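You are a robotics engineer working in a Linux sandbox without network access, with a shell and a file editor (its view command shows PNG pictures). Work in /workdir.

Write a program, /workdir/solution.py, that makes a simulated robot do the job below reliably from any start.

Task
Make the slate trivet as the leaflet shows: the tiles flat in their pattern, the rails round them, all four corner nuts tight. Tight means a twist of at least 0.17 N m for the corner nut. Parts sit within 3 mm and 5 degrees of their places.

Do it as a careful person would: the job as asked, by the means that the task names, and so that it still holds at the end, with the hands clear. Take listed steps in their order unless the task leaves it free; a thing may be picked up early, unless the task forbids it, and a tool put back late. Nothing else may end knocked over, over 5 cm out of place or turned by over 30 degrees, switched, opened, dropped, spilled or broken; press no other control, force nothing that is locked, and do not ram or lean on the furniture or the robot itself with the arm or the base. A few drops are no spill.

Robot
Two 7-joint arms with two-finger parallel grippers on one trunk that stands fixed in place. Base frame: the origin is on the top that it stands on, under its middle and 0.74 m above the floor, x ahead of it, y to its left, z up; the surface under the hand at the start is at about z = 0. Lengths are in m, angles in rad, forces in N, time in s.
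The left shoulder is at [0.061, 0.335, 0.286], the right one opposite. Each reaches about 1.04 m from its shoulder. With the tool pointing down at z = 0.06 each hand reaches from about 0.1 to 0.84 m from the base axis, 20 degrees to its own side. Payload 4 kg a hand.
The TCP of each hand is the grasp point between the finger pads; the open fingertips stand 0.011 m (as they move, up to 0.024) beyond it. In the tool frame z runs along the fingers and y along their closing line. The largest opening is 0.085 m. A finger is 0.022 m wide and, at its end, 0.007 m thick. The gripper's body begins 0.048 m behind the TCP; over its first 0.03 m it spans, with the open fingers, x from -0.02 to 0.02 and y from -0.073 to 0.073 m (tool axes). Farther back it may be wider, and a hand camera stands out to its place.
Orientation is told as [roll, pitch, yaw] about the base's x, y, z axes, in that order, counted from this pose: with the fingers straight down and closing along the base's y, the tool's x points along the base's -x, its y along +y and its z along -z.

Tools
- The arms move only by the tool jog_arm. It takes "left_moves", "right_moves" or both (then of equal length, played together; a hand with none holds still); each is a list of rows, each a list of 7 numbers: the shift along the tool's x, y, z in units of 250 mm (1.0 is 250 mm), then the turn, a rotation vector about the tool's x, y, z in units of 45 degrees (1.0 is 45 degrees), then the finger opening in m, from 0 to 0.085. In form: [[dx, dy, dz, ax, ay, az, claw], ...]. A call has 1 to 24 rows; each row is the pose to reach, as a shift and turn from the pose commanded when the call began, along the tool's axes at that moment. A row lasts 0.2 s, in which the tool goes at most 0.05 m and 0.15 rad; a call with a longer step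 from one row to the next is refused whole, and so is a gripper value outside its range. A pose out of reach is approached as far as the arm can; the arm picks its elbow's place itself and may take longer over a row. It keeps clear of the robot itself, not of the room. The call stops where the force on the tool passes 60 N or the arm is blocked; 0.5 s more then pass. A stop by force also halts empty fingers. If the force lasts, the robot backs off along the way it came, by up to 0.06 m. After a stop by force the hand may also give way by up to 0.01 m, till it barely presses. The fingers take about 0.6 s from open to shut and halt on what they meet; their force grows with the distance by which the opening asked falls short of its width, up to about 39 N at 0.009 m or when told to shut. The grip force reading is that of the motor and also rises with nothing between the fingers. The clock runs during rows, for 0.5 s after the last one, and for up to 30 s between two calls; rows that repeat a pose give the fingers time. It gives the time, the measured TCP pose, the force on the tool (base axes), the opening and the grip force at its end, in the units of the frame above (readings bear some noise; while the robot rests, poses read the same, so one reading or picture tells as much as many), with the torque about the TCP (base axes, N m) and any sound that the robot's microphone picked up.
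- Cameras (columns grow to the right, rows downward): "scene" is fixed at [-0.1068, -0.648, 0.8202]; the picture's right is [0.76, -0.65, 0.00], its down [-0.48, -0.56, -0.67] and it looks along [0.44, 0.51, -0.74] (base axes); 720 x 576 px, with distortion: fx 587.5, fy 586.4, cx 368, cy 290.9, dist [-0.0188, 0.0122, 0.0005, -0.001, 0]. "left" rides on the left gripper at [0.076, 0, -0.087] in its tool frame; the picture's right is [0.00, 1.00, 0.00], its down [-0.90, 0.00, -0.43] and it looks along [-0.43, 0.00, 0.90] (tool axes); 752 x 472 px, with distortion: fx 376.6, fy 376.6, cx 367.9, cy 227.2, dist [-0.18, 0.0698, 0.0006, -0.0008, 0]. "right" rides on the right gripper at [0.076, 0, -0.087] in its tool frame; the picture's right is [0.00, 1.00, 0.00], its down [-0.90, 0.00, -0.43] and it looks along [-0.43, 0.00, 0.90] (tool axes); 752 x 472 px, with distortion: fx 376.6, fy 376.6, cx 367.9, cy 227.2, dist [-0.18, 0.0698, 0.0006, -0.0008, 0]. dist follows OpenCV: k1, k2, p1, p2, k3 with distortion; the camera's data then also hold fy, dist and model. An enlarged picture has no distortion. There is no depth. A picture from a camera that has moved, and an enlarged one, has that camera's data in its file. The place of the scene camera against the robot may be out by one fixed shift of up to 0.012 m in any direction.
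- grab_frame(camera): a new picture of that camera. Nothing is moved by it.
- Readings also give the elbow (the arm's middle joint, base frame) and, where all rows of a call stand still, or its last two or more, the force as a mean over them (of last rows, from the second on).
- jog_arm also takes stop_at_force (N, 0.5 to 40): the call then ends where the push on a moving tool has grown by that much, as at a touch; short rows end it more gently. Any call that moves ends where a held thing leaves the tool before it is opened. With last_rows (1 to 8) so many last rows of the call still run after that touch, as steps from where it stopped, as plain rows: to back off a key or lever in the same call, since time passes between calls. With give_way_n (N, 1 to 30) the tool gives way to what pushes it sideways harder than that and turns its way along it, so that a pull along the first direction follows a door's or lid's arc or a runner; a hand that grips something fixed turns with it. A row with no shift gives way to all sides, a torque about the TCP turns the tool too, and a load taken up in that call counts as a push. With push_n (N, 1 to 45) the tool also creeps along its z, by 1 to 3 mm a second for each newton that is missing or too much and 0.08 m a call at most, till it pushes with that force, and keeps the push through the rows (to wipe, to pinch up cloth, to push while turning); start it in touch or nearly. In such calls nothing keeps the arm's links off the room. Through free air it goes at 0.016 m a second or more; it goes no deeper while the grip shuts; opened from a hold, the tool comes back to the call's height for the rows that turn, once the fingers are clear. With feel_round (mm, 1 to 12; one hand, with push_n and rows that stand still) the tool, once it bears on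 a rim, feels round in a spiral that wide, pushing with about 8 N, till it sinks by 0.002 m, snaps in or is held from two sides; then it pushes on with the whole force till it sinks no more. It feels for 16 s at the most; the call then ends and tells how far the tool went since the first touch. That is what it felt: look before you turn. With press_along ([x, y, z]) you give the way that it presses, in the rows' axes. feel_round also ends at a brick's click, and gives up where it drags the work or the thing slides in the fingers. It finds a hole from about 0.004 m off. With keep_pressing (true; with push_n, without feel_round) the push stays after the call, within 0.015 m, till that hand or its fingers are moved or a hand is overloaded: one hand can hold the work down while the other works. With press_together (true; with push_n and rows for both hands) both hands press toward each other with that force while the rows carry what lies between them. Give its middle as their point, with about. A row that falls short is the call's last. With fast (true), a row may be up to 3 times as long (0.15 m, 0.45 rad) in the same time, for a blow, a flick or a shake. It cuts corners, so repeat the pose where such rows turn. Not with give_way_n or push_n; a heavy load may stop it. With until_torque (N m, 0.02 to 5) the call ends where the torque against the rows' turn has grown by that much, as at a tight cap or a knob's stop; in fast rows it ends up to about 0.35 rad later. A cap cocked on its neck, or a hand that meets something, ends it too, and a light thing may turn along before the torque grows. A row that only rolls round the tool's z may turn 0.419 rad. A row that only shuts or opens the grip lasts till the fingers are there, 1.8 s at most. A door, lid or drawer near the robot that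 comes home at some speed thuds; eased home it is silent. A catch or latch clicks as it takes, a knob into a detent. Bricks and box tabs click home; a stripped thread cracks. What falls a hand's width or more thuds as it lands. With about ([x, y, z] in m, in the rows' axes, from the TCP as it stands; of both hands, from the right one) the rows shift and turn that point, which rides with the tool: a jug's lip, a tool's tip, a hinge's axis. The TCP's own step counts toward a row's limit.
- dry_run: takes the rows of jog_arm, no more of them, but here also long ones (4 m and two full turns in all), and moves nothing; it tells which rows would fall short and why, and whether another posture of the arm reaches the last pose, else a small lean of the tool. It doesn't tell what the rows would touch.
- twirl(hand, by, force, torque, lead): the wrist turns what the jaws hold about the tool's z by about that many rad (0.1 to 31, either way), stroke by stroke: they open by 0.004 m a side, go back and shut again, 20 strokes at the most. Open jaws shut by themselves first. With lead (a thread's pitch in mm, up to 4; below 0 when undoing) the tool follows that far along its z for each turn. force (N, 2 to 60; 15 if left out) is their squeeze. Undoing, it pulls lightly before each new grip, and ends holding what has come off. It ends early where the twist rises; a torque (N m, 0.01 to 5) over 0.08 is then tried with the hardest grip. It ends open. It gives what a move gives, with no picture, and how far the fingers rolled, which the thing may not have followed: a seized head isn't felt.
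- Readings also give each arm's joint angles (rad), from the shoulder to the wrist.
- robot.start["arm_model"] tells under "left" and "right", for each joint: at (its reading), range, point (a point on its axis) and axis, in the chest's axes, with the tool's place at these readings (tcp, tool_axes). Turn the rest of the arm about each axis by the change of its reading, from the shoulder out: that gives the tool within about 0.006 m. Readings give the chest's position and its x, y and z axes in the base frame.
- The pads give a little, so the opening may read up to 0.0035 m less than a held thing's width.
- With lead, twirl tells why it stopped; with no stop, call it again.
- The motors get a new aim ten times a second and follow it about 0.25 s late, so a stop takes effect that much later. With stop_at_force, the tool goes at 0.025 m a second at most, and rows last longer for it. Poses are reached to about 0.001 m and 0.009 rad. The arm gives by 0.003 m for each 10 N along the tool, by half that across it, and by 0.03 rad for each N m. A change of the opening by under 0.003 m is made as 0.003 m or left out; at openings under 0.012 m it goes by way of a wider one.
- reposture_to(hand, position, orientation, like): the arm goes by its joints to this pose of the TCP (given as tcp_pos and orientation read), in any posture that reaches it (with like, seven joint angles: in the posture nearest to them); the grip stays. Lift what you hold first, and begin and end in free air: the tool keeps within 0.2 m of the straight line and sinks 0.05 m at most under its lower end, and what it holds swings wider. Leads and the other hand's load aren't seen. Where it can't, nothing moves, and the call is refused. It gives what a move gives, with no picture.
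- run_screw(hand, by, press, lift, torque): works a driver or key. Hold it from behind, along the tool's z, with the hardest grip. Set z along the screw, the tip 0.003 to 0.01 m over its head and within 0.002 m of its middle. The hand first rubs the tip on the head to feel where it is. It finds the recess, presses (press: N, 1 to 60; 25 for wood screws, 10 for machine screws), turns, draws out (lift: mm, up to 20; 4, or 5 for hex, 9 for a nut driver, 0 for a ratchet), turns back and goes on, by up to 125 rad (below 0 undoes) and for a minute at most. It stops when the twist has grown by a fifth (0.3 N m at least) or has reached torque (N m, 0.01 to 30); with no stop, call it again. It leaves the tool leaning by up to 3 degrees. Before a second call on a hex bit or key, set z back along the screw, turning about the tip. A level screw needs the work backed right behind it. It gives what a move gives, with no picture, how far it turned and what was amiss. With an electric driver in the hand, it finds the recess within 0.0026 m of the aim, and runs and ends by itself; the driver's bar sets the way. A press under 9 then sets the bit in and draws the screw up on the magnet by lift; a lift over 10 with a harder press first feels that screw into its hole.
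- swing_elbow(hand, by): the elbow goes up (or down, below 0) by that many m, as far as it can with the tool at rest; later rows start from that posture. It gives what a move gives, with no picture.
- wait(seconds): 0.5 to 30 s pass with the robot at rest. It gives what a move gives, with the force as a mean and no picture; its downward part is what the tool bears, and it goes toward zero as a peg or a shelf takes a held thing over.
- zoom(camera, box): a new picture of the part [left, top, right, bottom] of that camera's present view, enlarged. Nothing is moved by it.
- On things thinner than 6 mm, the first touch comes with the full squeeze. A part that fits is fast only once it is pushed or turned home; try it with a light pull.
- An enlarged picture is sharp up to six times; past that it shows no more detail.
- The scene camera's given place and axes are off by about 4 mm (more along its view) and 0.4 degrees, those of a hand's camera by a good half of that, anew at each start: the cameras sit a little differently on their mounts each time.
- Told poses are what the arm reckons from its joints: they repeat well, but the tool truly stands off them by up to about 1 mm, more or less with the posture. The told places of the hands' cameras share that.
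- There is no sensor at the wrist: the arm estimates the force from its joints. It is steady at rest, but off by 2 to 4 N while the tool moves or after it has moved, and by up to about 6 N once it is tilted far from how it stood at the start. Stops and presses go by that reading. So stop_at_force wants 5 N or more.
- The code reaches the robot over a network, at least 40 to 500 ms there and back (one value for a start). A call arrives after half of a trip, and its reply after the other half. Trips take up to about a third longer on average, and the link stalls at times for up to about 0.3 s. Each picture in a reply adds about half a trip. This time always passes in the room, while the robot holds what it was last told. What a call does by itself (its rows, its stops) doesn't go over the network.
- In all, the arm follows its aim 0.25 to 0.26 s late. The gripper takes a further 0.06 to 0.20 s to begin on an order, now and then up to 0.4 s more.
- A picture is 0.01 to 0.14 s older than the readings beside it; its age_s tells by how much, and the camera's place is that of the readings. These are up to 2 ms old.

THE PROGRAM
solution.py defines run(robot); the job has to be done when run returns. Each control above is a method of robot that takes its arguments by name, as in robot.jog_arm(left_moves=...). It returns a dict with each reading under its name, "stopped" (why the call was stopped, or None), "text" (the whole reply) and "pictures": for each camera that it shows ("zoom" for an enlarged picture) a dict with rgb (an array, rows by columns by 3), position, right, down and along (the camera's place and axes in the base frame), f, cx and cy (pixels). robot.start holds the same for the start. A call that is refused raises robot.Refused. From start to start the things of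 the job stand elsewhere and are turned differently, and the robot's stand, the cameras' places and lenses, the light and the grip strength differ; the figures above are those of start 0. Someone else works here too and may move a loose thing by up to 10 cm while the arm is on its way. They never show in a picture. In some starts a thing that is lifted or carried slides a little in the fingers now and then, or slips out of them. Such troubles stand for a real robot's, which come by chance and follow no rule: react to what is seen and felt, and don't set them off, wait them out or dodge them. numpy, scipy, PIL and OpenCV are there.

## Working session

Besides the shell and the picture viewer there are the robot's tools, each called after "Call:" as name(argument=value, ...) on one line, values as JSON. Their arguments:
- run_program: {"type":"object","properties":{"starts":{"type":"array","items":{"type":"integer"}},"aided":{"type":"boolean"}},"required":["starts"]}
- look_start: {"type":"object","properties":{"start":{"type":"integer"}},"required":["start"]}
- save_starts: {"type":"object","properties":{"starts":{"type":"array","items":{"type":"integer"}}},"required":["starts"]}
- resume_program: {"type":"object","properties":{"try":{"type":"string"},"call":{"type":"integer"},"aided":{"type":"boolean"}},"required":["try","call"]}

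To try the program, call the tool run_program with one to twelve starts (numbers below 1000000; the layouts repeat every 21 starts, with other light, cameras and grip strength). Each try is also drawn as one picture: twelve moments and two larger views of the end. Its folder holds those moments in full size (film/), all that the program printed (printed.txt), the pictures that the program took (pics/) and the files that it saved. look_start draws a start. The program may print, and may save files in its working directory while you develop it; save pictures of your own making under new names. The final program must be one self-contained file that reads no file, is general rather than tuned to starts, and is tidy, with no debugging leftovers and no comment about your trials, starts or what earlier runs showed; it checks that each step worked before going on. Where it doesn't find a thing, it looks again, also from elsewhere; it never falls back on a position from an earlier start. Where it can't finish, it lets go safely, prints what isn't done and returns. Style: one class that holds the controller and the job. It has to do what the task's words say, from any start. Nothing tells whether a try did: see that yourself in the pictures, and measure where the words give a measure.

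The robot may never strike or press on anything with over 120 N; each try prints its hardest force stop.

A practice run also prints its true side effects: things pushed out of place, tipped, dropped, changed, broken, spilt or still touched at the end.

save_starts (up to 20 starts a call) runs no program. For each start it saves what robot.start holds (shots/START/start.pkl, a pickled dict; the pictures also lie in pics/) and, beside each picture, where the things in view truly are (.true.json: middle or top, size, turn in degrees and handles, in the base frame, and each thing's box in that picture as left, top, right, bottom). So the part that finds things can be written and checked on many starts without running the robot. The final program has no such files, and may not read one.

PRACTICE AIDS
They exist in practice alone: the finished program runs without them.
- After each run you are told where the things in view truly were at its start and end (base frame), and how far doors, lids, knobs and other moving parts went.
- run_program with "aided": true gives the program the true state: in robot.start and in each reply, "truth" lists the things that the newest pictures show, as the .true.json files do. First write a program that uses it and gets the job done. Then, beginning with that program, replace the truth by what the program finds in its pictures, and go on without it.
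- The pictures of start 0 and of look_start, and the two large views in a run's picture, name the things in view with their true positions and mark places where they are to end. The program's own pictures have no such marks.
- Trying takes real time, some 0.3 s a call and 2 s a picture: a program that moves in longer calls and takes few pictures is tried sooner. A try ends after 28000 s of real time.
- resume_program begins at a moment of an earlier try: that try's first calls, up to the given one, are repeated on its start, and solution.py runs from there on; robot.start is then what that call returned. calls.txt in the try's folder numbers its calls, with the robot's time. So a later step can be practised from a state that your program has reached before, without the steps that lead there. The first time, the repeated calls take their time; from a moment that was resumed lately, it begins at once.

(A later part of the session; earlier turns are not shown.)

View /workdir/runs/031_start33/film.png

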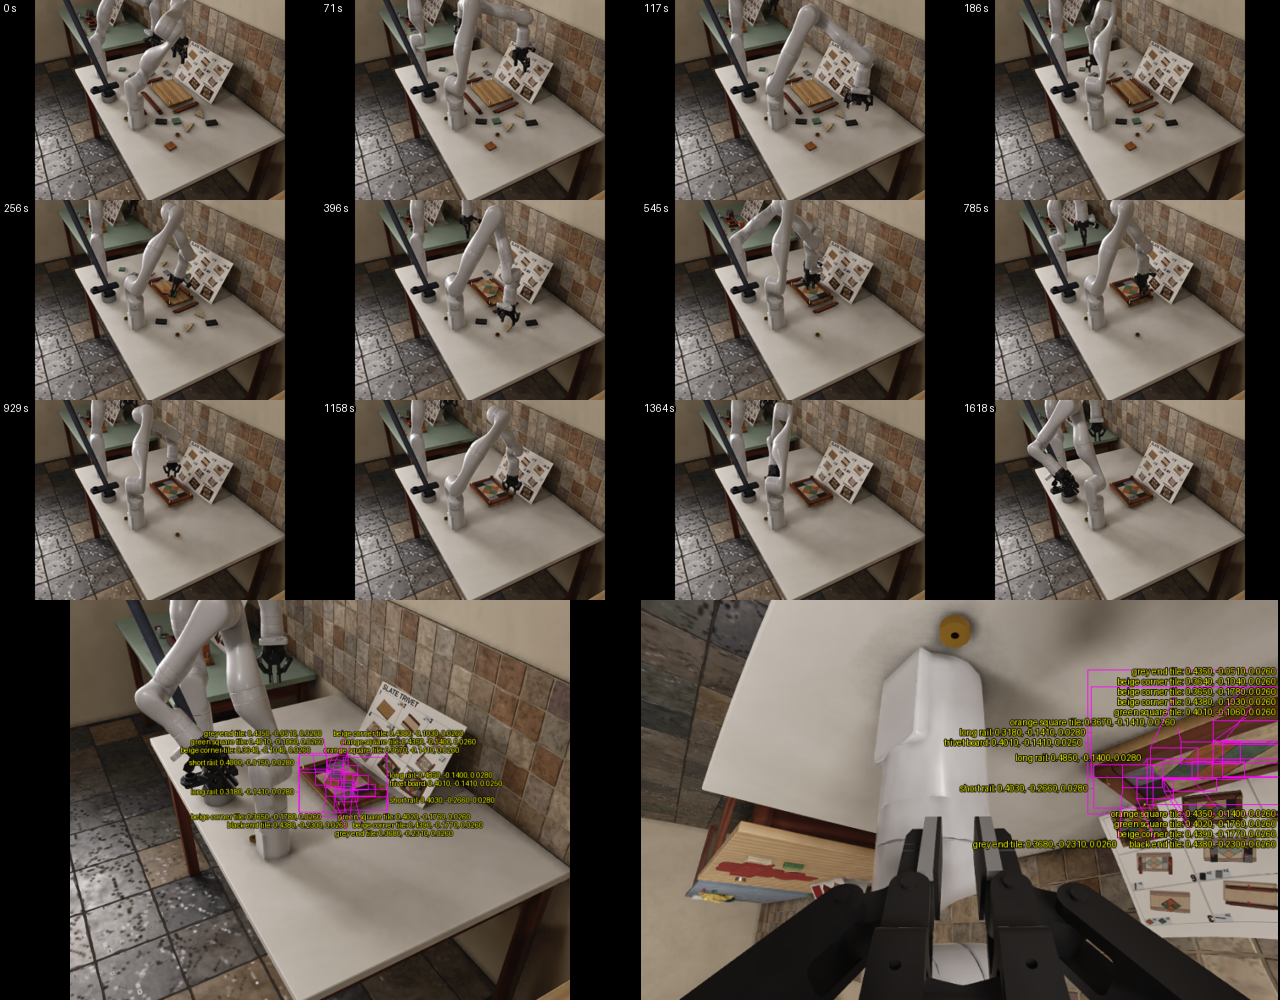

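```bash
cd /workdir && wc -l src/*.py && cat build.sh && sed -n 1,330p src/e_job.py
```

```text
   402 src/a_head.py
   212 src/b_vision.py
   231 src/c_find.py
   198 src/d_arm.py
  1236 src/e_job.py
  2279 total
#!/bin/bash
# usage: build.sh [extra dev file]
cd /workdir
python - "$@" <<'P'
import glob,sys
parts=[open(f).read().rstrip('\n') for f in sorted(glob.glob('src/[a-e]_*.py'))]+[open(f).read().rstrip('\n') for f in sys.argv[1:]]
open('solution.py','w').write('\n\n\n'.join(parts)+'\n')
P
python -c "import ast;ast.parse(open('solution.py').read())" && wc -l solution.py
# ---------------------------------------------------------------- the controller and the job

LOOK_HEIGHT, SURVEY_HEIGHT, PRESS_DEPTH = 0.07, 0.28, 0.0016
SNUG_TORQUE, FIRM_TORQUE = 0.19, 0.27
PART_NAMES, FLAT_LIES = [name for name in KINDS if family(name) == name], ("nut", "upturned nut")
TABLE = prism(rectangle(-3, 3, -3, 3), -1, 0)
CELLS = np.dstack(np.meshgrid(np.arange(-0.06, 1.2, 0.03), np.arange(-0.9, 0.9, 0.03), [0.0])).reshape(-1, 3)


class TrivetMaker:
    """Finds the kit on the table and puts it together in the leaflet's order.

    Whatever goes wrong on the way raises RuntimeError; the job then takes stock and goes on from what it sees.
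    """

    def __init__(self, robot):
        self.robot, self.readings = robot, dict(robot.start)
        self.arms = [make_arm(hand, robot.start) for hand in HANDS]
        self.shoulders = np.array([arm.shoulder for arm in self.arms])
        self.stand = stand_balls(self.shoulders)
        self.steps = leaflet_steps()
        self.seats = [seat for step in self.steps for seat in step]
        self.board = self.leaflet = self.wall = self.odds = self.active = self.lost = None
        self.board_in_doubt, self.inspected, self.detours, self.setbacks = False, False, 0, 0
        self.furniture, self.loose, self.phantoms, self.table_points = [], [], [], list(self.shoulders[:, :2])
        self.dice, self.troubles = np.random.default_rng(0), (RuntimeError, ValueError, robot.Refused)

    def say(self, text):
        print(f"{self.readings['clock']:7.1f} s  {text}")

    # ------------------------------------------------------------ controls

    def call(self, control, **arguments):
        reply = getattr(self.robot, control)(**arguments)
        self.readings.update(reply)
        return reply

    def read(self, arm, name):
        return np.array(self.readings[f"{arm.hand}_{name}"], float)

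    def tool(self, arm):
        return tool_pose(self.readings, arm.hand)

    def station(self, arm):
        station, wrist = stations_of(arm, self.tool(arm)), arm.sign * self.read(arm, "joint angles")[6]
        station[ROLL] = wrist + wrap(station[ROLL] - wrist)
        return station

    def other(self, arm):
        return self.arms[arm is self.arms[0]]

    def reckon(self, arm):
        """Keep track of the pose last commanded, from which rows count; the tool stands within a small step of it."""
        error = unscrew(inverse(arm.aim) @ self.tool(arm))
        arm.aim = arm.aim @ screw(error * np.where(np.abs(error) > np.repeat([0.001, 0.009], 3), 1, 0.25))

    def jog(self, arm, rows, **options):
        """Play rows of shifts, turns and openings; tells whether the hand stopped at a touch."""
        moves = np.round(np.array(rows) / [*ROW_UNITS, 1], 6).tolist()
        stopped = self.call("jog_arm", **{f"{arm.hand}_moves": moves}, **options)["stopped"]
        arm.aim = arm.aim @ screw(rows[-1][:6])
        self.reckon(arm)
        self.feel_load(arm)
        if stopped and not options:
            arm.mishaps.append(self.station(arm))
            raise RuntimeError(f"the {arm.hand} hand was stopped: {stopped}")
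        return bool(stopped)

    def feel_load(self, arm):
        if arm.load and self.read(arm, "opening") < KINDS[arm.load.name].width - 0.006:
            self.lost = Item(name=arm.load.name, frame=self.tool(arm) @ inverse(arm.load.grip))
            arm.load = None
            raise RuntimeError(f"the {self.lost.name} slipped out of the {arm.hand} hand")

    def play(self, arm, path, **options):
        """Go through tool poses; tells whether the hand stopped at a touch."""
        for first in range(0, len(path), MOST_ROWS):
            back, poses = inverse(arm.aim), path[first:first + MOST_ROWS]
            if self.jog(arm, [[*unscrew(back @ frame), arm.claw] for frame in poses], **options):
                return True
            if np.abs(shortfall(self.tool(arm), poses[-1]) / np.repeat([0.012, 0.04], 3)).max() > 1:
                arm.mishaps.append(stations_of(arm, poses[-1]))
                raise RuntimeError(f"the {arm.hand} hand fell short of its aim")
        return False

    def line(self, start, goal, step=ROW_SHIFT):
        change = unscrew(inverse(start) @ goal)
        count = 1 + int(max(np.linalg.norm(change[:3]) / step, np.linalg.norm(change[3:]) / ROW_TURN))
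        return [start @ screw(change * k / count) for k in range(1, count + 1)]

    def move(self, arm, goal):
        self.play(arm, self.line(arm.aim, goal))

    def lift(self, arm, by):
        self.move(arm, raised(arm.aim, by))

    def lower(self, arm, height, force=8, line=UP):
        """Go down a line slowly till the TCP is at this height; tells whether something was touched on the way."""
        goal = pose(*line * (height - arm.aim[2, 3]) / line[2]) @ arm.aim
        return self.play(arm, self.line(arm.aim, goal, 0.005), stop_at_force=force)

    def settle(self, arm, goal, within, points):
        """Go to a pose near by, so exactly that these points in tool axes are over their places.

        The arm moves in small steps, so it comes at the pose anew till that is so.
        """
        def miss():
            return np.hypot(*(carry(self.tool(arm), points) - carry(goal, points))[:, :2].T).max()

        self.move(arm, goal)
        for allowed in within + np.linspace(0, 0.0003, 7):
            if np.linalg.norm(self.read(arm, "ft_force")) > 12:
                arm.mishaps.append(self.station(arm))
                raise RuntimeError(f"the {arm.hand} hand touches something")
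            if allowed - 0.0007 < miss() < allowed + 0.0005:
                self.snap(arm)
            if miss() < allowed:
                break
            side = self.dice.uniform(0, TURN)
            self.play(arm, [pose(0.003 * np.cos(side), 0.003 * np.sin(side), 0.002) @ goal @ pose(yaw=0.03), goal])

    def set_claw(self, arm, opening):
        arm.claw = min(WIDE_OPEN, float(opening))
        self.jog(arm, [[0, 0, 0, 0, 0, 0, arm.claw]])

    # ------------------------------------------------------------ getting about

    def cover(self, arm):
        """Balls that cover the hand and what it holds, in tool axes."""
        hand = hand_balls(min(WIDE_OPEN, max(arm.claw, self.read(arm, "opening"))))
        return np.vstack([hand, load_balls(arm.load.name, arm.load.grip)]) if arm.load else hand

    def balls(self, arm):
        return arm_balls(arm, self.read(arm, "joint angles"), self.cover(arm))

    def sweep(self, arm, path):
        """The balls that an arm covers at each pose of a path from where it is: its elbow swings along."""
        return arm_balls(arm, follow(arm, self.read(arm, "joint angles"), path), self.cover(arm))

    def clearance(self, balls, others=None):
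        """How far each set of balls stays from the furniture, the stand and other balls."""
        room = [outside(solid, balls[..., :3]) - balls[..., 3] for solid in self.furniture]
        room += [ball_gaps(balls, self.stand) - 0.008]
        room += [] if others is None else [ball_gaps(balls, others) - 0.02]
        return np.min(room, 0).min(-1)

    def effort(self, arm, tools, opening):
        """How awkward each of a stack of tool poses is for an arm; infinite where it can't take the pose."""
        flat = tools.reshape(-1, 4, 4)
        stations, costs = stations_of(arm, flat), np.full(len(flat), np.inf)
        near = (np.abs(stations[:, REACH] - 0.45) < 0.28) & (np.abs(stations[:, ROLL]) < 3.0)
        if near.any():
            stations = stations[near]
            angles = postures(arm, stations)
            balls = arm_balls(arm, angles, hand_balls(min(opening, WIDE_OPEN)))
            room, bulk = self.clearance(balls), balls[:, balls[0, :, 3] > 0.015]
            studs = np.c_[carry(self.board, [stud.corners[8:].mean(0) for stud in STUDS]), np.zeros(4)]
            good = reaches(arm, angles, flat[near], 0.025) & (room > 0.005)
            good &= (lowest(bulk) > 0.018) & (ball_gaps(bulk, studs).min(-1) > 0.003)
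            rise = (TRAVEL_HEIGHT - lowest(balls)).clip(0)[:, None, None] * (0, 0, 1, 0)
            good &= ball_gaps(np.hstack([balls + rise / 2, balls + rise]), self.stand).min(-1) > 0.007
            excess = np.c_[0.04 - room, np.hypot(*stations[:, OUTWARD:].T), np.abs(stations[:, ROLL]) - 2.2,
                           np.abs(angles[:, 0]) - 1.8, 0.8 - angles[:, 3], angles[:, 3] - 2.3, 0.2 - angles[:, 5],
                           stations[:, REACH] - 0.7, 0.28 - np.hypot(*(flat[near, :2, 3] - self.other(arm).shoulder[:2]).T)]
            cost = excess.clip(0) @ (200, 10, 4, 12, 6, 12, 4, 500, 400)
            for mishap in arm.mishaps:
                cost += 12 * (way_length(mishap, stations) < 0.4)
            costs[near] = np.where(good, cost, np.inf)
        return costs.reshape(tools.shape[:-2])

    def approach_cost(self, arm, tools):
        return way_length(self.station(arm), stations_of(arm, tools)) + 5 * (arm is not self.active)

    def route(self, arm, end, others=None):
        """Tool poses that lead to a station clear of everything, and the balls that they sweep; None if there are none."""
        local, start, angles = self.cover(arm), self.station(arm), self.read(arm, "joint angles")
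        lifted = np.array([start, end])
        for station, tool in zip(lifted, tools_at(arm, lifted)):
            station[HEIGHT] += max(0, TRAVEL_HEIGHT - (carry(tool, local[:, :3])[:, 2] - local[:, 3]).min())
        for attempt in range(120):
            mix = np.sort(self.dice.uniform(-0.3, 1.3, (2, 6)), 0).clip(0, 1) if attempt > 3 else np.outer((0.2, 0.8), np.ones(6))
            vias = lifted[0] + mix * (lifted[1] - lifted[0])
            vias[:, HEIGHT] += (0, 0.04, 0.1, 0.2)[attempt % 4]
            vias += self.dice.normal(size=(2, 6)) * (0.3, 0.1, 0, 0.6, 0.15, 0.15) * min(1, max(0, attempt - 3) / 30)
            corners = [start, lifted[0], *(vias if attempt else []), lifted[1], end]
            legs = [leg(arm, a, b) for a, b in zip(corners, corners[1:])]
            path = tools_at(arm, np.vstack([start, *legs]))
            joints = follow(arm, angles, path)
            balls = arm_balls(arm, joints, local)
            room, up, down = self.clearance(balls, others), len(legs[0]), len(path) - len(legs[-1])
            if (reaches(arm, joints, path, -0.01)[1:].all() and lowest(balls[up:down]).min() > TRAVEL_HEIGHT - 0.006
                    and room[down - 1:].min() > -0.004 and room[up:down].min() > min(0.025, room[up], room[down - 1]) - 0.003):
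                return Item(path=path[1:], balls=balls)
        return None

    def travel(self, arm, goal, opening=None):
        """Take a hand to a tool pose anywhere, with the other arm out of its way."""
        self.active, arm.claw = arm, arm.claw if opening is None else min(WIDE_OPEN, opening)
        if not arm.load:
            self.straighten(arm)
        end, idle = stations_of(arm, goal), self.other(arm)
        route = self.route(arm, end)
        if route and not self.make_way(idle, route.balls.reshape(-1, 4)):
            route = self.route(arm, end, self.balls(idle))
        if route is None:
            arm.mishaps.append(end)
            self.make_way(arm, self.balls(idle) + (0, 0, 0, 0.15))
            self.straighten(arm, 0.55 if arm.load else 0)
            raise RuntimeError(f"the {arm.hand} hand has no clear way")
        self.play(arm, route.path)

    def make_way(self, arm, swept):
        """Park an arm clear of the balls that the other will sweep; tells whether it is clear."""
        if ball_gaps(self.balls(arm), swept).min() > 0.05:
            return True
        self.straighten(arm)
        here, gap = self.station(arm), ball_gaps(self.balls(arm), swept).min()
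        for count, bearing, near, high in ((300, 1.6, 0.27, 0.42), (900, 1.9, 0.19, 0.55)):
            parks = self.dice.uniform((-bearing, near, 0.15, -2.2, 0, 0), (bearing, 0.5, high, 2.2, 0, 0), (count, 6))
            parks[::2, ROLL] = np.clip(here[ROLL], -2, 2)
            balls = arm_balls(arm, postures(arm, parks), self.cover(arm))
            room, over_board = (np.array([ball_gaps(park, others).min() for park in balls])
                                for others in (swept, np.c_[self.board[None, :3, 3], 0.2]))
            cost = self.effort(arm, tools_at(arm, parks), WIDE_OPEN) + way_length(here, parks)
            cost += 60 * (0.2 - room).clip(0) + 20 * (0.2 - over_board).clip(0) + np.where(room > max(0.025, gap), 0, np.inf)
            for index in np.argsort(cost)[:min(4, np.isfinite(cost).sum())]:
                route = self.route(arm, parks[index], self.balls(self.other(arm)))
                if route:
                    self.play(arm, route.path)
                    return True
        return gap > 0.025

    def clear_path(self, arm, path):
        """Make sure that an arm has room to follow a path of tool poses."""
        balls = self.sweep(arm, path)
        if self.clearance(balls).min() < -0.012 or not self.make_way(self.other(arm), balls.reshape(-1, 4)):
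            arm.mishaps.append(stations_of(arm, path[-1]))
            raise RuntimeError(f"the {arm.hand} arm has no room to go on")

    def straighten(self, arm, allowed=0.55):
        """Bring an arm back to its elbow-up posture if it has strayed from that."""
        if np.abs(postures(arm, self.station(arm)[None])[0] - self.read(arm, "joint angles")).max() < allowed:
            return
        if self.station(arm)[HEIGHT] < 0.13:
            self.lift(arm, 0.14 - self.station(arm)[HEIGHT])
        here, angles = self.station(arm), self.read(arm, "joint angles")
        ends = here + self.dice.normal(size=(150, 6)) * (0.3, 0.08, 0.05, 0.3, 0, 0)
        ends = ends.clip((-1.5, 0.3, 0.16, -2.6, 0, 0), (1.5, 0.62, 0.38, 2.6, 0, 0))
        goals = postures(arm, ends)
        balls = arm_balls(arm, np.linspace(angles, goals, 20), self.cover(arm))
        room = self.clearance(balls, self.balls(self.other(arm)))
        good = (room.min(0) > np.minimum(0.02, room[0] - 0.003)) & (lowest(balls).min(0) > TRAVEL_HEIGHT)
        cost = np.abs(goals - angles).max(1) + 30 * (0.06 - room.min(0)).clip(0) + np.where(good, 0, np.inf)
        cost += self.effort(arm, tools_at(arm, ends), WIDE_OPEN) / 5
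        for index in np.argsort(cost)[:min(4, np.isfinite(cost).sum())]:
            position, orientation = told_pose(tools_at(arm, ends[index]))
            with suppress(self.robot.Refused):
                self.call("reposture_to", hand=arm.hand, position=position, orientation=orientation, like=goals[index].tolist())
                self.reckon(arm)
                return

    # ------------------------------------------------------------ looking

    def view_of(self, picture, arm=None):
        """A picture of an arm's camera, or of the scene camera, with what the robot itself hides marked."""
        view = make_view(picture)
        view.told, view.trust = view.frame, 1.0 if arm else 0.15
        block_balls(view, np.vstack([self.balls(other) for other in self.arms if other is not arm]))
        if arm:
            view.frame = camera_and_tool(arm, view.told)[0]
            block_fingers(view, self.tool(arm), min(WIDE_OPEN, self.read(arm, "opening")))
        view.tint = table_tint(view)
        if arm:
            arm.tint = view.tint if arm.tint is None else arm.tint
            view.tint[1:] = arm.tint[1:]
        return view

    def snap(self, arm):
        """Take a picture with a hand's camera, and sharpen the readings of that hand's pose by the camera's."""
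        picture = self.call("grab_frame", camera=arm.hand)["pictures"][arm.hand]
        told = make_camera(picture).frame
        compare_camera(arm, self.tool(arm), told)
        self.readings.update(zip((f"{arm.hand}_tcp_pos", f"{arm.hand}_orientation"), told_pose(camera_and_tool(arm, told)[1])))
        return picture

    def look(self, arm):
        return self.view_of(self.snap(arm), arm)

    def masked(self, view):
        """A view without the robot's stand and the leaflet, whose drawings look like parts."""
        view = Item(**{**vars(view), "blocked": view.blocked.copy()})
        block_balls(view, self.stand)
        block_out(view, placed(LEAFLET, self.leaflet).corners, 2)
        return view

    def laid_parts(self):
        return [seat for seat in self.seats if seat.laid is not None]

    def assembly(self):
        """The board with all that has been laid on it, as one model."""
        model = joined([(BOARD, np.eye(4))] + [(KINDS[seat.name].shape, seat.laid) for seat in self.laid_parts()])
        model.solids += STUDS
        return model

    def things(self, but=None):
        """The name and solid of everything on the table but one loose part."""
        return ([("board", placed(BOARD.body, self.board))]
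                + [(seat.name, body(seat.name, self.board @ seat.laid)) for seat in self.laid_parts()]
                + [(part.name, body(part.name, part.frame)) for part in self.loose if part is not but])

    def clutter(self, but=None):
        return [solid for _, solid in self.things(but)] + [placed(stud, self.board) for stud in STUDS]

    def free_seats(self, name):
        return [seat for seat in self.seats if seat.name == family(name) and seat.laid is None]

    def on_board(self, part):
        return outside(prism(BOARD.outline, -1, 1), carry(inverse(self.board), part.frame[:3, 3])) < 0

    def wanted(self, name):
        """How many parts of a kind must be lying about."""
        return len(self.free_seats(name)) - sum(family(arm.load.name) == family(name) for arm in self.arms if arm.load)

    def known(self, name):
        return [part for part in self.loose if family(part.name) == family(name)]

    def forget(self, *parts):
        self.loose = [other for other in self.loose if not any(other is part for part in parts)]

    def dismiss(self, part):
```

```bash
cd /workdir && sed -n 330,720p src/e_job.py
```

```text
    def dismiss(self, part):
        """A part can't be felt where it seemed to lie: it has to be looked for elsewhere."""
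        self.forget(part)
        self.lost = part
        self.phantoms.append(part.frame[:3, 3])

    def locate_board(self, view, blockers=(), guesses=None):
        """Measure the board anew; what lies on it goes along."""
        model, snug, results = self.assembly(), (0.0015, 0.0015, 0.001, 0.003, 0.003, 0.008), []
        blockers = [*blockers, placed(LEAFLET, self.leaflet)]
        for guess in guesses or [levelled(self.board, BOARD_HEIGHT)]:
            results.append(fit(view, model, guess, snug, blockers))
            if results[-1].share < 0.6:
                rough = fit(view, model, guess, (0.008, 0.008, 0, 0, 0, 0.05), blockers)
                results.append(fit(view, model, rough.frame, snug, blockers))
        best = max(results, key=lambda result: result.share * (result.seen > 30))
        self.board_in_doubt = best.share < 0.55 or best.seen <= 30
        if self.board_in_doubt:
            raise RuntimeError("the board isn't where it was")
        for part in filter(self.on_board, self.loose):
            part.frame = best.frame @ inverse(self.board) @ part.frame
        self.board = best.frame

    def match(self, view, part, guess, reach):
        """Fit a part near a guess; the merit is 0 if it isn't there."""
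        sort, loose = KINDS[part.name], float(askew(guess))
        lever = np.abs(sort.shape.outline).max() if sort.period else np.inf
        slack = (reach * (2 if part.name.endswith("rail") else 1), reach, 0.0015 * loose, 0.05 * loose,
                 0.002 / lever * loose, 0.6 * reach / lever)
        result = fit(view, sort.shape, guess, slack, self.clutter(part))
        hue = hue_fit(view, part.name, result.frame)
        least = np.interp(hue, (0.4, 0.8), (0.93, 0.55) if sort.shape.plain else (0.8, 0.62))
        result.merit = result.support * (0.4 + 0.6 * hue) * (1 - 15 * reach) * (result.whole > 0.2 and result.share > least)
        return result

    def rests(self, part, frame):
        """The ways in which a part may have come to rest at about this place."""
        solids = [solid for _, solid in self.things(part)]
        narrow, wide = (resting(part.name, frame, solids, margin) for margin in (-0.003, 0.002))
        return [narrow] if np.allclose(narrow, wide, atol=0.002) else [narrow, wide]

    def spot(self, view, part, guesses=()):
        """Measure a part where it is thought to lie; tells whether it is there."""
        guesses = [rest for guess in (part.frame, *guesses) for rest in [guess] + (self.rests(part, guess) if askew(guess) else [])]
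        best = max((self.match(view, part, guess, reach) for guess in guesses for reach in (0.0015, 0.005)),
                   key=lambda result: result.merit)
        if best.merit:
            part.frame, part.distance = best.frame, np.linalg.norm(best.frame[:3, 3] - view.frame[:3, 3])
        return best.merit > 0

    def strays(self, view, name, middle, radius):
        """Where a picture may show a part that lies on others or has fallen over: each time its merit, and the part."""
        part, sort, things = loose_part(name, None), KINDS[name], self.things()
        guesses = [self.board @ raised(seat.frame, rise) for seat in self.free_seats(name) for rise in (0, sort.release)
                   if not sort.shape.plain and name == seat.name]
        # Its patch of colour tells little of how a nut on its rim is turned.
        turns, least = (8, 0.48) if name == "tipped nut" else (1, 0.22 if sort.shape.plain else 0.32)
        for level in (0.004, BOARD_HEIGHT + 0.002, BOARD_HEIGHT + 0.014):
            for place, turn in itertools.product(stray_places(view, name, level, middle, radius, things), range(turns)):
                for rest in self.rests(part, place @ pose(yaw=turn * TURN / turns)):
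                    if abs(rest[2, 3] - level) < 0.012:
                        guesses += self.rests(part, self.match(view, part, rest, 0.006).frame)
        for result in [self.match(view, part, guess, 0.002) for guess in guesses if guess[2, 2] > 0.87]:
            merit = result.merit * result.whole * (0.75 if askew(result.frame) else 1)
            touching = gaps([body(name, result.frame)], [solid for _, solid in things])[0] < 0.01
            fallen_over = name not in PART_NAMES and result.share > 0.8 and colour_fit(view, name, result.frame)[2] > 0.7
            if (merit > least and (touching or fallen_over)
                    and not any(apart(result, other) < 0.015 for other in self.known(name))
                    and not any(np.linalg.norm(result.frame[:3, 3] - place) < 0.004 for place in self.phantoms)):
                yield merit, loose_part(name, result.frame)

    def find_stray(self, view, name, middle, radius):
        """Note the likeliest place of a part that doesn't lie as parts do at the start."""
        view = self.masked(view)
        found = [pair for lie in KINDS if family(lie) == family(name) for pair in self.strays(view, lie, middle, radius)]
        if found:
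            self.loose.append(max(found, key=lambda pair: pair[0])[1])

    def notice(self, view, middle, radius):
        """Note the parts that a picture shows lying on the table round a point."""
        view = self.masked(view)
        block_out(view, carry(self.board, prism(BOARD.outline, -0.012, 0).corners))
        found = find_parts(view, [name for name in PART_NAMES if self.wanted(name)], middle, radius)
        found = [part for part in found if outside(placed(WALL, self.wall), part.frame[:3, 3]) > 0 and not self.on_board(part)]
        for part in found:
            part.distance = np.linalg.norm(part.frame[:3, 3] - view.frame[:3, 3])
            same = next((old for old in self.known(part.name) if apart(old, part) < 0.015), None)
            if same is None:
                # A stretch of a long rail looks like a short one.
                if any(overlap(old, part) and self.match(view, old, old.frame, 0.0015).merit
                       for old in self.known("long rail") if part.name != old.name):
                    continue
                self.forget(*[old for old in self.loose if overlap(old, part)])
                unseen = [old for old in self.known(part.name) if all(apart(old, new) > 0.015 for new in found)]
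                if unseen and len(self.known(part.name)) >= self.wanted(part.name):
                    self.forget(min(unseen, key=lambda old: apart(old, part)))
                self.loose.append(part)
            elif part.distance < same.distance or apart(same, part) > 0.003:
                same.frame, same.distance = nearest_turn(part.name, part.frame, same.frame), part.distance
                self.table_points.append(part.frame[:2, 3])

    def lookouts(self, height):
        """Poses from which a hand can survey the table, each with the cells that it would see."""
        stances = [(reach, roll, 0) for reach in (0.3, 0.43, 0.56, 0.68) for roll in (-2.3, -1.2, 0, 1.2, 2.3)] + [(0.66, 0, 0.5)]
        stations = np.array([(bearing, reach, height, roll, lean, 0) for bearing in np.arange(-1.6, 1.7, 0.32)
                             for reach, roll, lean in stances])
        out = []
        for arm in self.arms:
            tools = tools_at(arm, stations)
            for tool, cost in zip(tools, self.effort(arm, tools, WIDE_OPEN)):
                if np.isfinite(cost) and np.linalg.norm(tool[:2, 3] - self.board[:2, 3]) < 0.6:
                    seen = self.shows(Item(**{**vars(arm.camera), "frame": tool @ arm.camera.frame}))
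                    out.append(Item(arm=arm, tool=tool, cost=cost, seen=seen))
        return out

    def shows(self, view):
        eye = view.frame[:3, 3]
        return (in_sight(view, project(view, CELLS), 25) & (unit(eye - CELLS)[:, 2] > 0.6)
                & ~hides(placed(LEAFLET, self.leaflet), CELLS, eye))

    def odds_round(self, frame, spread):
        """How likely a part is in each cell of the table, if it lies about this far from a place."""
        odds = np.exp(-(np.linalg.norm(CELLS[:, :2] - frame[:2, 3], axis=1) / spread) ** 4) + 0.003
        return odds * (outside(placed(WALL, self.wall), CELLS) > 0.01)

    def survey(self, names, odds, most_views, height=SURVEY_HEIGHT):
        """Look over the table till all parts of these kinds are known; the odds go down where it has been searched."""
        lookouts = self.lookouts(height)
        for _ in range(min(most_views, len(lookouts))):
            if all(len(self.known(name)) >= self.wanted(name) for name in names):
                return
            gains = [odds @ out.seen / (10 + out.cost + self.approach_cost(out.arm, out.tool)) for out in lookouts]
            best = lookouts.pop(int(np.argmax(gains * self.dice.uniform(0.9, 1, len(gains)))))
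            odds[best.seen] *= 0.6
            self.travel(best.arm, best.tool, WIDE_OPEN)
            view = self.look(best.arm)
            middle = view.frame[:2, 3] + 0.12 * view.frame[:2, 2]
            self.notice(view, middle, 1.7 * height)
            if len(names) == 1 and len(self.known(names[0])) < self.wanted(names[0]):
                self.find_stray(view, names[0], middle, height)
            odds[self.shows(self.masked(view))] *= 0.4

    # ------------------------------------------------------------ getting to know the place

    def find_room(self):
        """Find the board, the leaflet and the wall."""
        pictures = self.robot.start["pictures"]
        views = [self.view_of(pictures[arm.hand], arm) for arm in self.arms] + [self.view_of(pictures["scene"])]
        for attempt in range(4):
            for view in views:
                block_balls(view, self.stand)
            self.board = find_board(views)
            self.leaflet = None if self.board is None else find_leaflet(views, self.board)
            if self.leaflet is not None:
                break
            if attempt == 3:
                raise RuntimeError("the board and its leaflet can't be found")
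            for arm in self.arms:
                self.move(arm, raised(self.tool(arm), 0.02) @ pose(yaw=0.7 * np.sign(self.station(arm)[ROLL])))
                views.append(self.look(arm))
        for view in views:
            block_out(view, placed(LEAFLET, self.leaflet).corners, 4)
        self.wall = find_wall(views, self.leaflet)
        if self.wall is None:
            self.wall = self.leaflet @ pose(y=STAND_DEPTH)
        self.furniture = furniture(self.leaflet, self.wall, self.shoulders)
        self.table_points += list(carry(self.board, BOARD.body.corners)[:, :2])

    def calibrate(self, arm):
        """Find how a hand's camera truly sits, from the lines on the board seen from several sides."""
        tools = np.array([[pose(*self.board[:2, 3], z, yaw) @ pose(x=0.15 * z) @ TOOL_DOWN for z in (0.1, 0.17)]
                          for yaw in np.arange(0, TURN, TURN / 24)])
        costs, rolls = self.effort(arm, tools, WIDE_OPEN).max(1), stations_of(arm, tools[:, 0])[:, ROLL]
        order = [k for k in np.argsort(-rolls * np.sign(self.station(arm)[ROLL])) if costs[k] < costs.min() + 3]
        if not order:
            raise RuntimeError(f"the {arm.hand} hand can't get over the board")
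        seen = []
        for count, k in enumerate(np.linspace(0, len(order) - 1, 4).round().astype(int)):
            self.travel(arm, tools[order[k], 1 - count % 2], WIDE_OPEN)
            view = self.look(arm)
            result = fit(view, BOARD, levelled(self.board, BOARD_HEIGHT), (0.005, 0.005, 0.003, 0.01, 0.01, 0.02))
            self.board_in_doubt = result.share < 0.5
            if self.board_in_doubt:
                raise RuntimeError("the board isn't where it was")
            result.good &= result.edges[:, 13] == LINE
            seen.append((view, result))
        spread, start = np.r_[np.repeat([0.003, 0.004], 3), 0.01, 0.01, 0.05], levelled(self.board, BOARD_HEIGHT)

        def misfit(change):
            for view, _ in seen:
                view.frame = camera_and_tool(arm, view.told)[0] @ screw(change[:6])
            board = start @ pose(change[6], change[7], 0, change[8])
            return np.concatenate([misses(view, result, board) for view, result in seen] + [change / spread])

        solution = least_squares(misfit, np.zeros(9), x_scale=spread, loss="soft_l1")
        if np.percentile(np.abs(misfit(solution.x)), 90) > 1.0:
            raise RuntimeError(f"the views of the {arm.hand} camera disagree")
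        arm.mount, self.board = screw(solution.x[:6]), start @ pose(*solution.x[6:8], 0, solution.x[8])
        for view, _ in seen:
            self.notice(view, self.board[:2, 3], 0.3)
        return [view for view, _ in seen]

    def overlook(self, height):
        """Take a hand to where its camera sees all of the board."""
        arm = next((arm for arm in self.arms if arm.load), None)
        tools = np.array([pose(*self.board[:2, 3], height, heading(self.board) + yaw) @ pose(x=0.02) @ TOOL_DOWN
                          for yaw in np.add.outer((-np.pi / 2, np.pi / 2), np.linspace(-3, 3, 7) * height).ravel()])
        arm, index = self.easiest([arm] if arm else self.arms, tools[None], WIDE_OPEN, 3)
        self.travel(arm, tools[index], None if arm.load else WIDE_OPEN)
        return arm

    def find_board_again(self):
        """Look for the board round where it was, from well above."""
        arm = self.overlook(0.24)
        view = self.look(arm)
        plan = chart(view, BOARD_HEIGHT, self.board[:2, 3], 0.32, 0.004)
        evidence = np.where(plan.seen, 1 - likeness("table", plan.tones), 0.5)
        guesses = [raised(guess, BOARD_HEIGHT) for guess in best_places(plan, evidence, BOARD, np.pi, 0.014, 0.25)[:3]]
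        guesses = [nearest_turn("long rail", guess, self.board) for guess in guesses] + [levelled(self.board, BOARD_HEIGHT)]
        self.locate_board(view, self.load_solids(arm), guesses)

    # ------------------------------------------------------------ planning

    def easiest(self, arms, tools, opening, whim=0.0):
        """The arm, and the index along the stack's second axis, for which all tool poses along its first are easiest.

        After setbacks the choice is less strict, so that what has failed isn't just repeated.
        """
        whim += min(15, 2 * self.setbacks)
        costs = np.array([self.effort(arm, tools, opening).max(0) + self.approach_cost(arm, tools[0]) for arm in arms])
        if not np.isfinite(costs.min()):
            raise RuntimeError("no hand can get there")
        k, index = np.unravel_index((costs + whim * self.dice.random(costs.shape)).argmin(), costs.shape)
        return arms[k], index

    def handling(self, arm, name, frames, ways):
        """The effort of holding a part at each of these poses in each way and turn, and the tool's poses."""
        tools = np.array(frames)[:, None, None] @ ways
        return self.effort(arm, np.stack([tools, raised(tools, LOOK_HEIGHT)]), KINDS[name].width + 0.016).max(0), tools

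    def finger_room(self, part, grip):
        """How far each finger can stand off a part on the way down to it; 0 if they don't fit."""
        others, tool, width = self.clutter(part) + [TABLE], part.frame @ grip, KINDS[part.name].width
        return next((room for room in (0.008, 0.005, 0.003) if gaps(
            finger_solids(tool, width + 2 * room) + finger_solids(tool, width), others)[0] > 0.0018), 0)

    def landing(self, seat, grip):
        """Where, in board axes, to set a part down for a seat; None if there is no room.

        A tile lands where the fingers have room, and from where it can be slid to its seat.
        """
        if not seat.name.endswith("tile"):
            return seat.frame
        others = [placed(solid, inverse(self.board)) for solid in self.clutter()]
        tile = body(seat.name, raised(seat.frame, 0.002))
        solids, best = [tile] + finger_solids(seat.frame @ grip, KINDS[seat.name].width + 0.007), np.zeros(3)
        for reach, step in ((0.052, 0.002), (0.002, 0.0002)):
            shifts = best + level_grid(reach, step)
            shifts = shifts[outside(prism(BOARD.outline, -1, 1), seat.frame[:3, 3] + shifts) < -0.018]
            room = gaps(solids, others, shifts)
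            shifts, room = shifts[room > -0.0008], room[room > -0.0008]
            free = free_ways(tile, others, shifts) if len(shifts) else []
            if not np.any(free):
                return None
            choice = np.argmax(np.minimum(room, 0.0025) - 0.015 * np.linalg.norm(shifts, axis=1) - ~free)
            best = shifts[choice]
        return pose(*best) @ seat.frame if room[choice] > 0.0003 else None

    def free_places(self, name, turns=8, off_board=0.0):
        """Poses in which a part can be put on the table, at least this far from the board."""
        points = self.dice.uniform((0.1, -0.7, 0), (0.8, 0.7, 0), (500, 3))
        points = points[(Delaunay(self.table_points).find_simplex(points[:, :2]) >= 0)
                        & (outside(placed(BOARD.body, self.board), points) > off_board)]
        others, frames = self.clutter() + self.furniture[:2], []
        for yaw in self.dice.uniform(0, TURN, turns):
            free = points[gaps([body(name, pose(yaw=yaw))], others, points) > 0.03]
            frames += [pose(*point, yaw) for point in self.dice.permutation(free)[:10]]
        frames = [frame for frame in frames if self.clearance(load_balls(name, inverse(frame))) > 0.03]
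        if not frames:
            raise RuntimeError("there is no free place on the table")
        return np.array(frames)

    def turning_sites(self, arm):
        """Places on the table where a hand can lean far enough both ways to turn a nut over, the easiest first."""
        sites = self.free_places("nut", 40, 0.15)
        tools = sites @ np.array([[pose(z=0.025) @ tilted(TURNING_TILT - turn)] for turn in np.linspace(0, np.pi / 2, 4)])
        costs = self.effort(arm, tools, NUT_WIDTH + 0.01).max(0) + self.approach_cost(arm, tools[2])
        return list(sites[np.argsort(costs)[:np.isfinite(costs).sum()]])

    def targets(self, arm, name, seats):
        """Where an arm would take a part: to these seats, or, if it is a nut that has fallen over, to a site for turning it."""
        return [self.board @ seat.frame for seat in seats] if name in PART_NAMES else self.turning_sites(arm)[:1]

    def spots(self, name, seats):
        """Free places on the table, each with the effort of taking a part on from there."""
        frames, ways = self.free_places(name), ways_to_hold(name, KINDS[name].tilt)
        onward = np.full(len(frames), np.inf)
        for arm in self.arms:
            if targets := self.targets(arm, name, seats):
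                taking = self.handling(arm, name, frames, ways)[0].min(2)
                giving = self.handling(arm, name, targets, ways)[0].min((0, 2))
                onward = np.minimum(onward, (taking + giving).min(1))
        return frames, onward

    def plan_pick(self, parts, seats, by_way_of_table=False):
        """The arm, part and grip with which a part gets most easily to a seat, or to a free place; None if none does."""
        name, options = parts[0].name, []
        ways = ways_to_hold(name, 0.8 if by_way_of_table else KINDS[name].tilt)
        if any(askew(part.frame) or (name.endswith("rail") and self.on_board(part)) for part in parts):
            ways = raised(ways, 0.003)
        spots, onward = self.spots(name, seats) if by_way_of_table else ([], [0])
        for arm in self.arms:
            targets = spots if by_way_of_table else self.targets(arm, name, seats)
            taking, starts = self.handling(arm, name, [part.frame for part in parts], ways)
            if len(targets) and np.isfinite(taking).any():
                giving, ends = self.handling(arm, name, targets, ways)
                between = way_length(stations_of(arm, starts)[:, None, :, :, None], stations_of(arm, ends)[:, :, None])
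                costs = ((taking + self.approach_cost(arm, starts))[:, None, :, :, None] + between
                         + (giving + np.reshape(onward, (-1, 1, 1)))[:, :, None])
                options += [(costs[index], arm, index) for index in zip(*np.nonzero(np.isfinite(costs)))]
        rooms, landings, plans = {}, {}, []
        for cost, arm, (part, target, way, first, second) in sorted(options, key=lambda option: option[0]):
            if plans and cost > min(plan.cost for plan in plans):
                break
            if (part, way, first) not in rooms:
                rooms[part, way, first] = self.finger_room(parts[part], ways[way, first])
            if rooms[part, way, first] and (target, way, second) not in landings:
                landings[target, way, second] = by_way_of_table or self.landing(seats[target], ways[way, second]) is not None
            if rooms[part, way, first] and landings[target, way, second]:
                plans.append(Item(cost=cost + 800 * (0.008 - rooms[part, way, first]), arm=arm, part=parts[part],
                                  grip=ways[way, first], relay=by_way_of_table))
        return min(plans, key=lambda plan: plan.cost, default=None)

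    def better_place(self, part, seats):
        """The shift that makes a part easier to take: away from what crowds it, and into easy reach."""
        shifts, others, name = level_grid(0.12, 0.008), self.clutter(part) + self.furniture[:2], part.name
        shifts = shifts[free_ways(body(name, raised(part.frame, 0.002)), others, shifts) & (np.abs(shifts).max(1) > 0.01)]
        places = part.frame[:3, 3] + shifts
        if self.on_board(part):
            usable = outside(prism(BOARD.outline, -1, 1), carry(inverse(self.board), places)) < -0.018
        else:
            usable = Delaunay([*self.table_points, *circle(*part.frame[:2, 3], 0.03, 6)]).find_simplex(places[:, :2]) >= 0
        if not usable.any():
            raise RuntimeError(f"the {name} is hemmed in")
        chosen = self.dice.permutation(np.flatnonzero(usable))[:80]
        shifts, places, ways = shifts[chosen], places[chosen], ways_to_hold(name, 0.5)
        crowding = np.mean([(0.008 - gaps(finger_solids(part.frame @ grip, KINDS[name].width), others, shifts)).clip(0)
                            for grip in ways_to_hold(name, 0).reshape(-1, 4, 4)], 0)
        awkward = np.min([self.handling(arm, name, [pose(*shift) @ part.frame for shift in shifts], ways)[0]
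                          for arm in self.arms], (0, 2, 3))
        spots, onward = self.spots(name, seats)
        remote = cdist(places, spots[onward <= onward.min() + 5, :3, 3]).min(1)
        cost = 10 * crowding + np.where(awkward < 25, 0.004 * awkward, 0.1 + remote) + 0.1 * np.linalg.norm(shifts, axis=1)
        for shift in shifts[np.argsort(cost)[:20]]:
            with suppress(RuntimeError):
                self.plan_touch(part, shift)
                return shift
        raise RuntimeError(f"the {name} can be neither taken nor slid")

    def plan_touch(self, part, shift, touches=None):
        """The arm, its pose for dragging a part by the top, and its pose for looking at the part, both in part axes."""
        sort, yaws = KINDS[part.name], heading(self.tool(self.active)) + np.arange(0, TURN, TURN / 24)
        points = np.array([[pose(*carry(part.frame, (x, y, sort.shape.top)), yaw)]
                           for x, y in touches or sort.touches for yaw in yaws])
        for cramped in (False, True):
            tilts = (0, 0.12, -0.12, 0.3, -0.3, 0.5, -0.5, 0.7, -0.7, 0.85, 1.0, 1.15) if cramped else (0, 0.3, -0.4, 0.6)
            tips = np.array([pose(0.006 * np.sign(tilt) * cramped) @ tilted(tilt)
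                             @ pose(FINGER_HALF * np.sign(tilt), 0, -tip_length(DRAG_OPENING)) for tilt in tilts])
            tools = (points @ tips).reshape(-1, 4, 4)
            lookouts = tools @ pose(z=-0.07) if cramped else (points @ pose(0.035, 0, 0.04) @ tips).reshape(-1, 4, 4)
            options = np.array([tools, lookouts, pose(*shift / 2) @ tools, pose(*shift) @ tools, pose(*shift) @ lookouts])
            with suppress(RuntimeError):
                arm, index = self.easiest(self.arms, options, DRAG_OPENING)
                return arm, *(inverse(part.frame) @ options[:2, index])
        raise RuntimeError(f"no hand can touch the {part.name}")

    # ------------------------------------------------------------ handling parts

    def find_near(self, arm, part, guesses=()):
        """Look at a loose part from close by, and at what lies round it; tells whether it is where it was."""
        view, before = self.look(arm), part.frame
        if self.on_board(part):
            self.locate_board(view, [body(part.name, part.frame)])
            guesses = [part.frame @ inverse(before) @ guess for guess in guesses]
        else:
            self.notice(view, before[:2, 3], 0.12)
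        if not any(part is other for other in self.loose):
            return False
        if not self.spot(view, part, guesses):
            self.forget(part)
            self.lost = part
```

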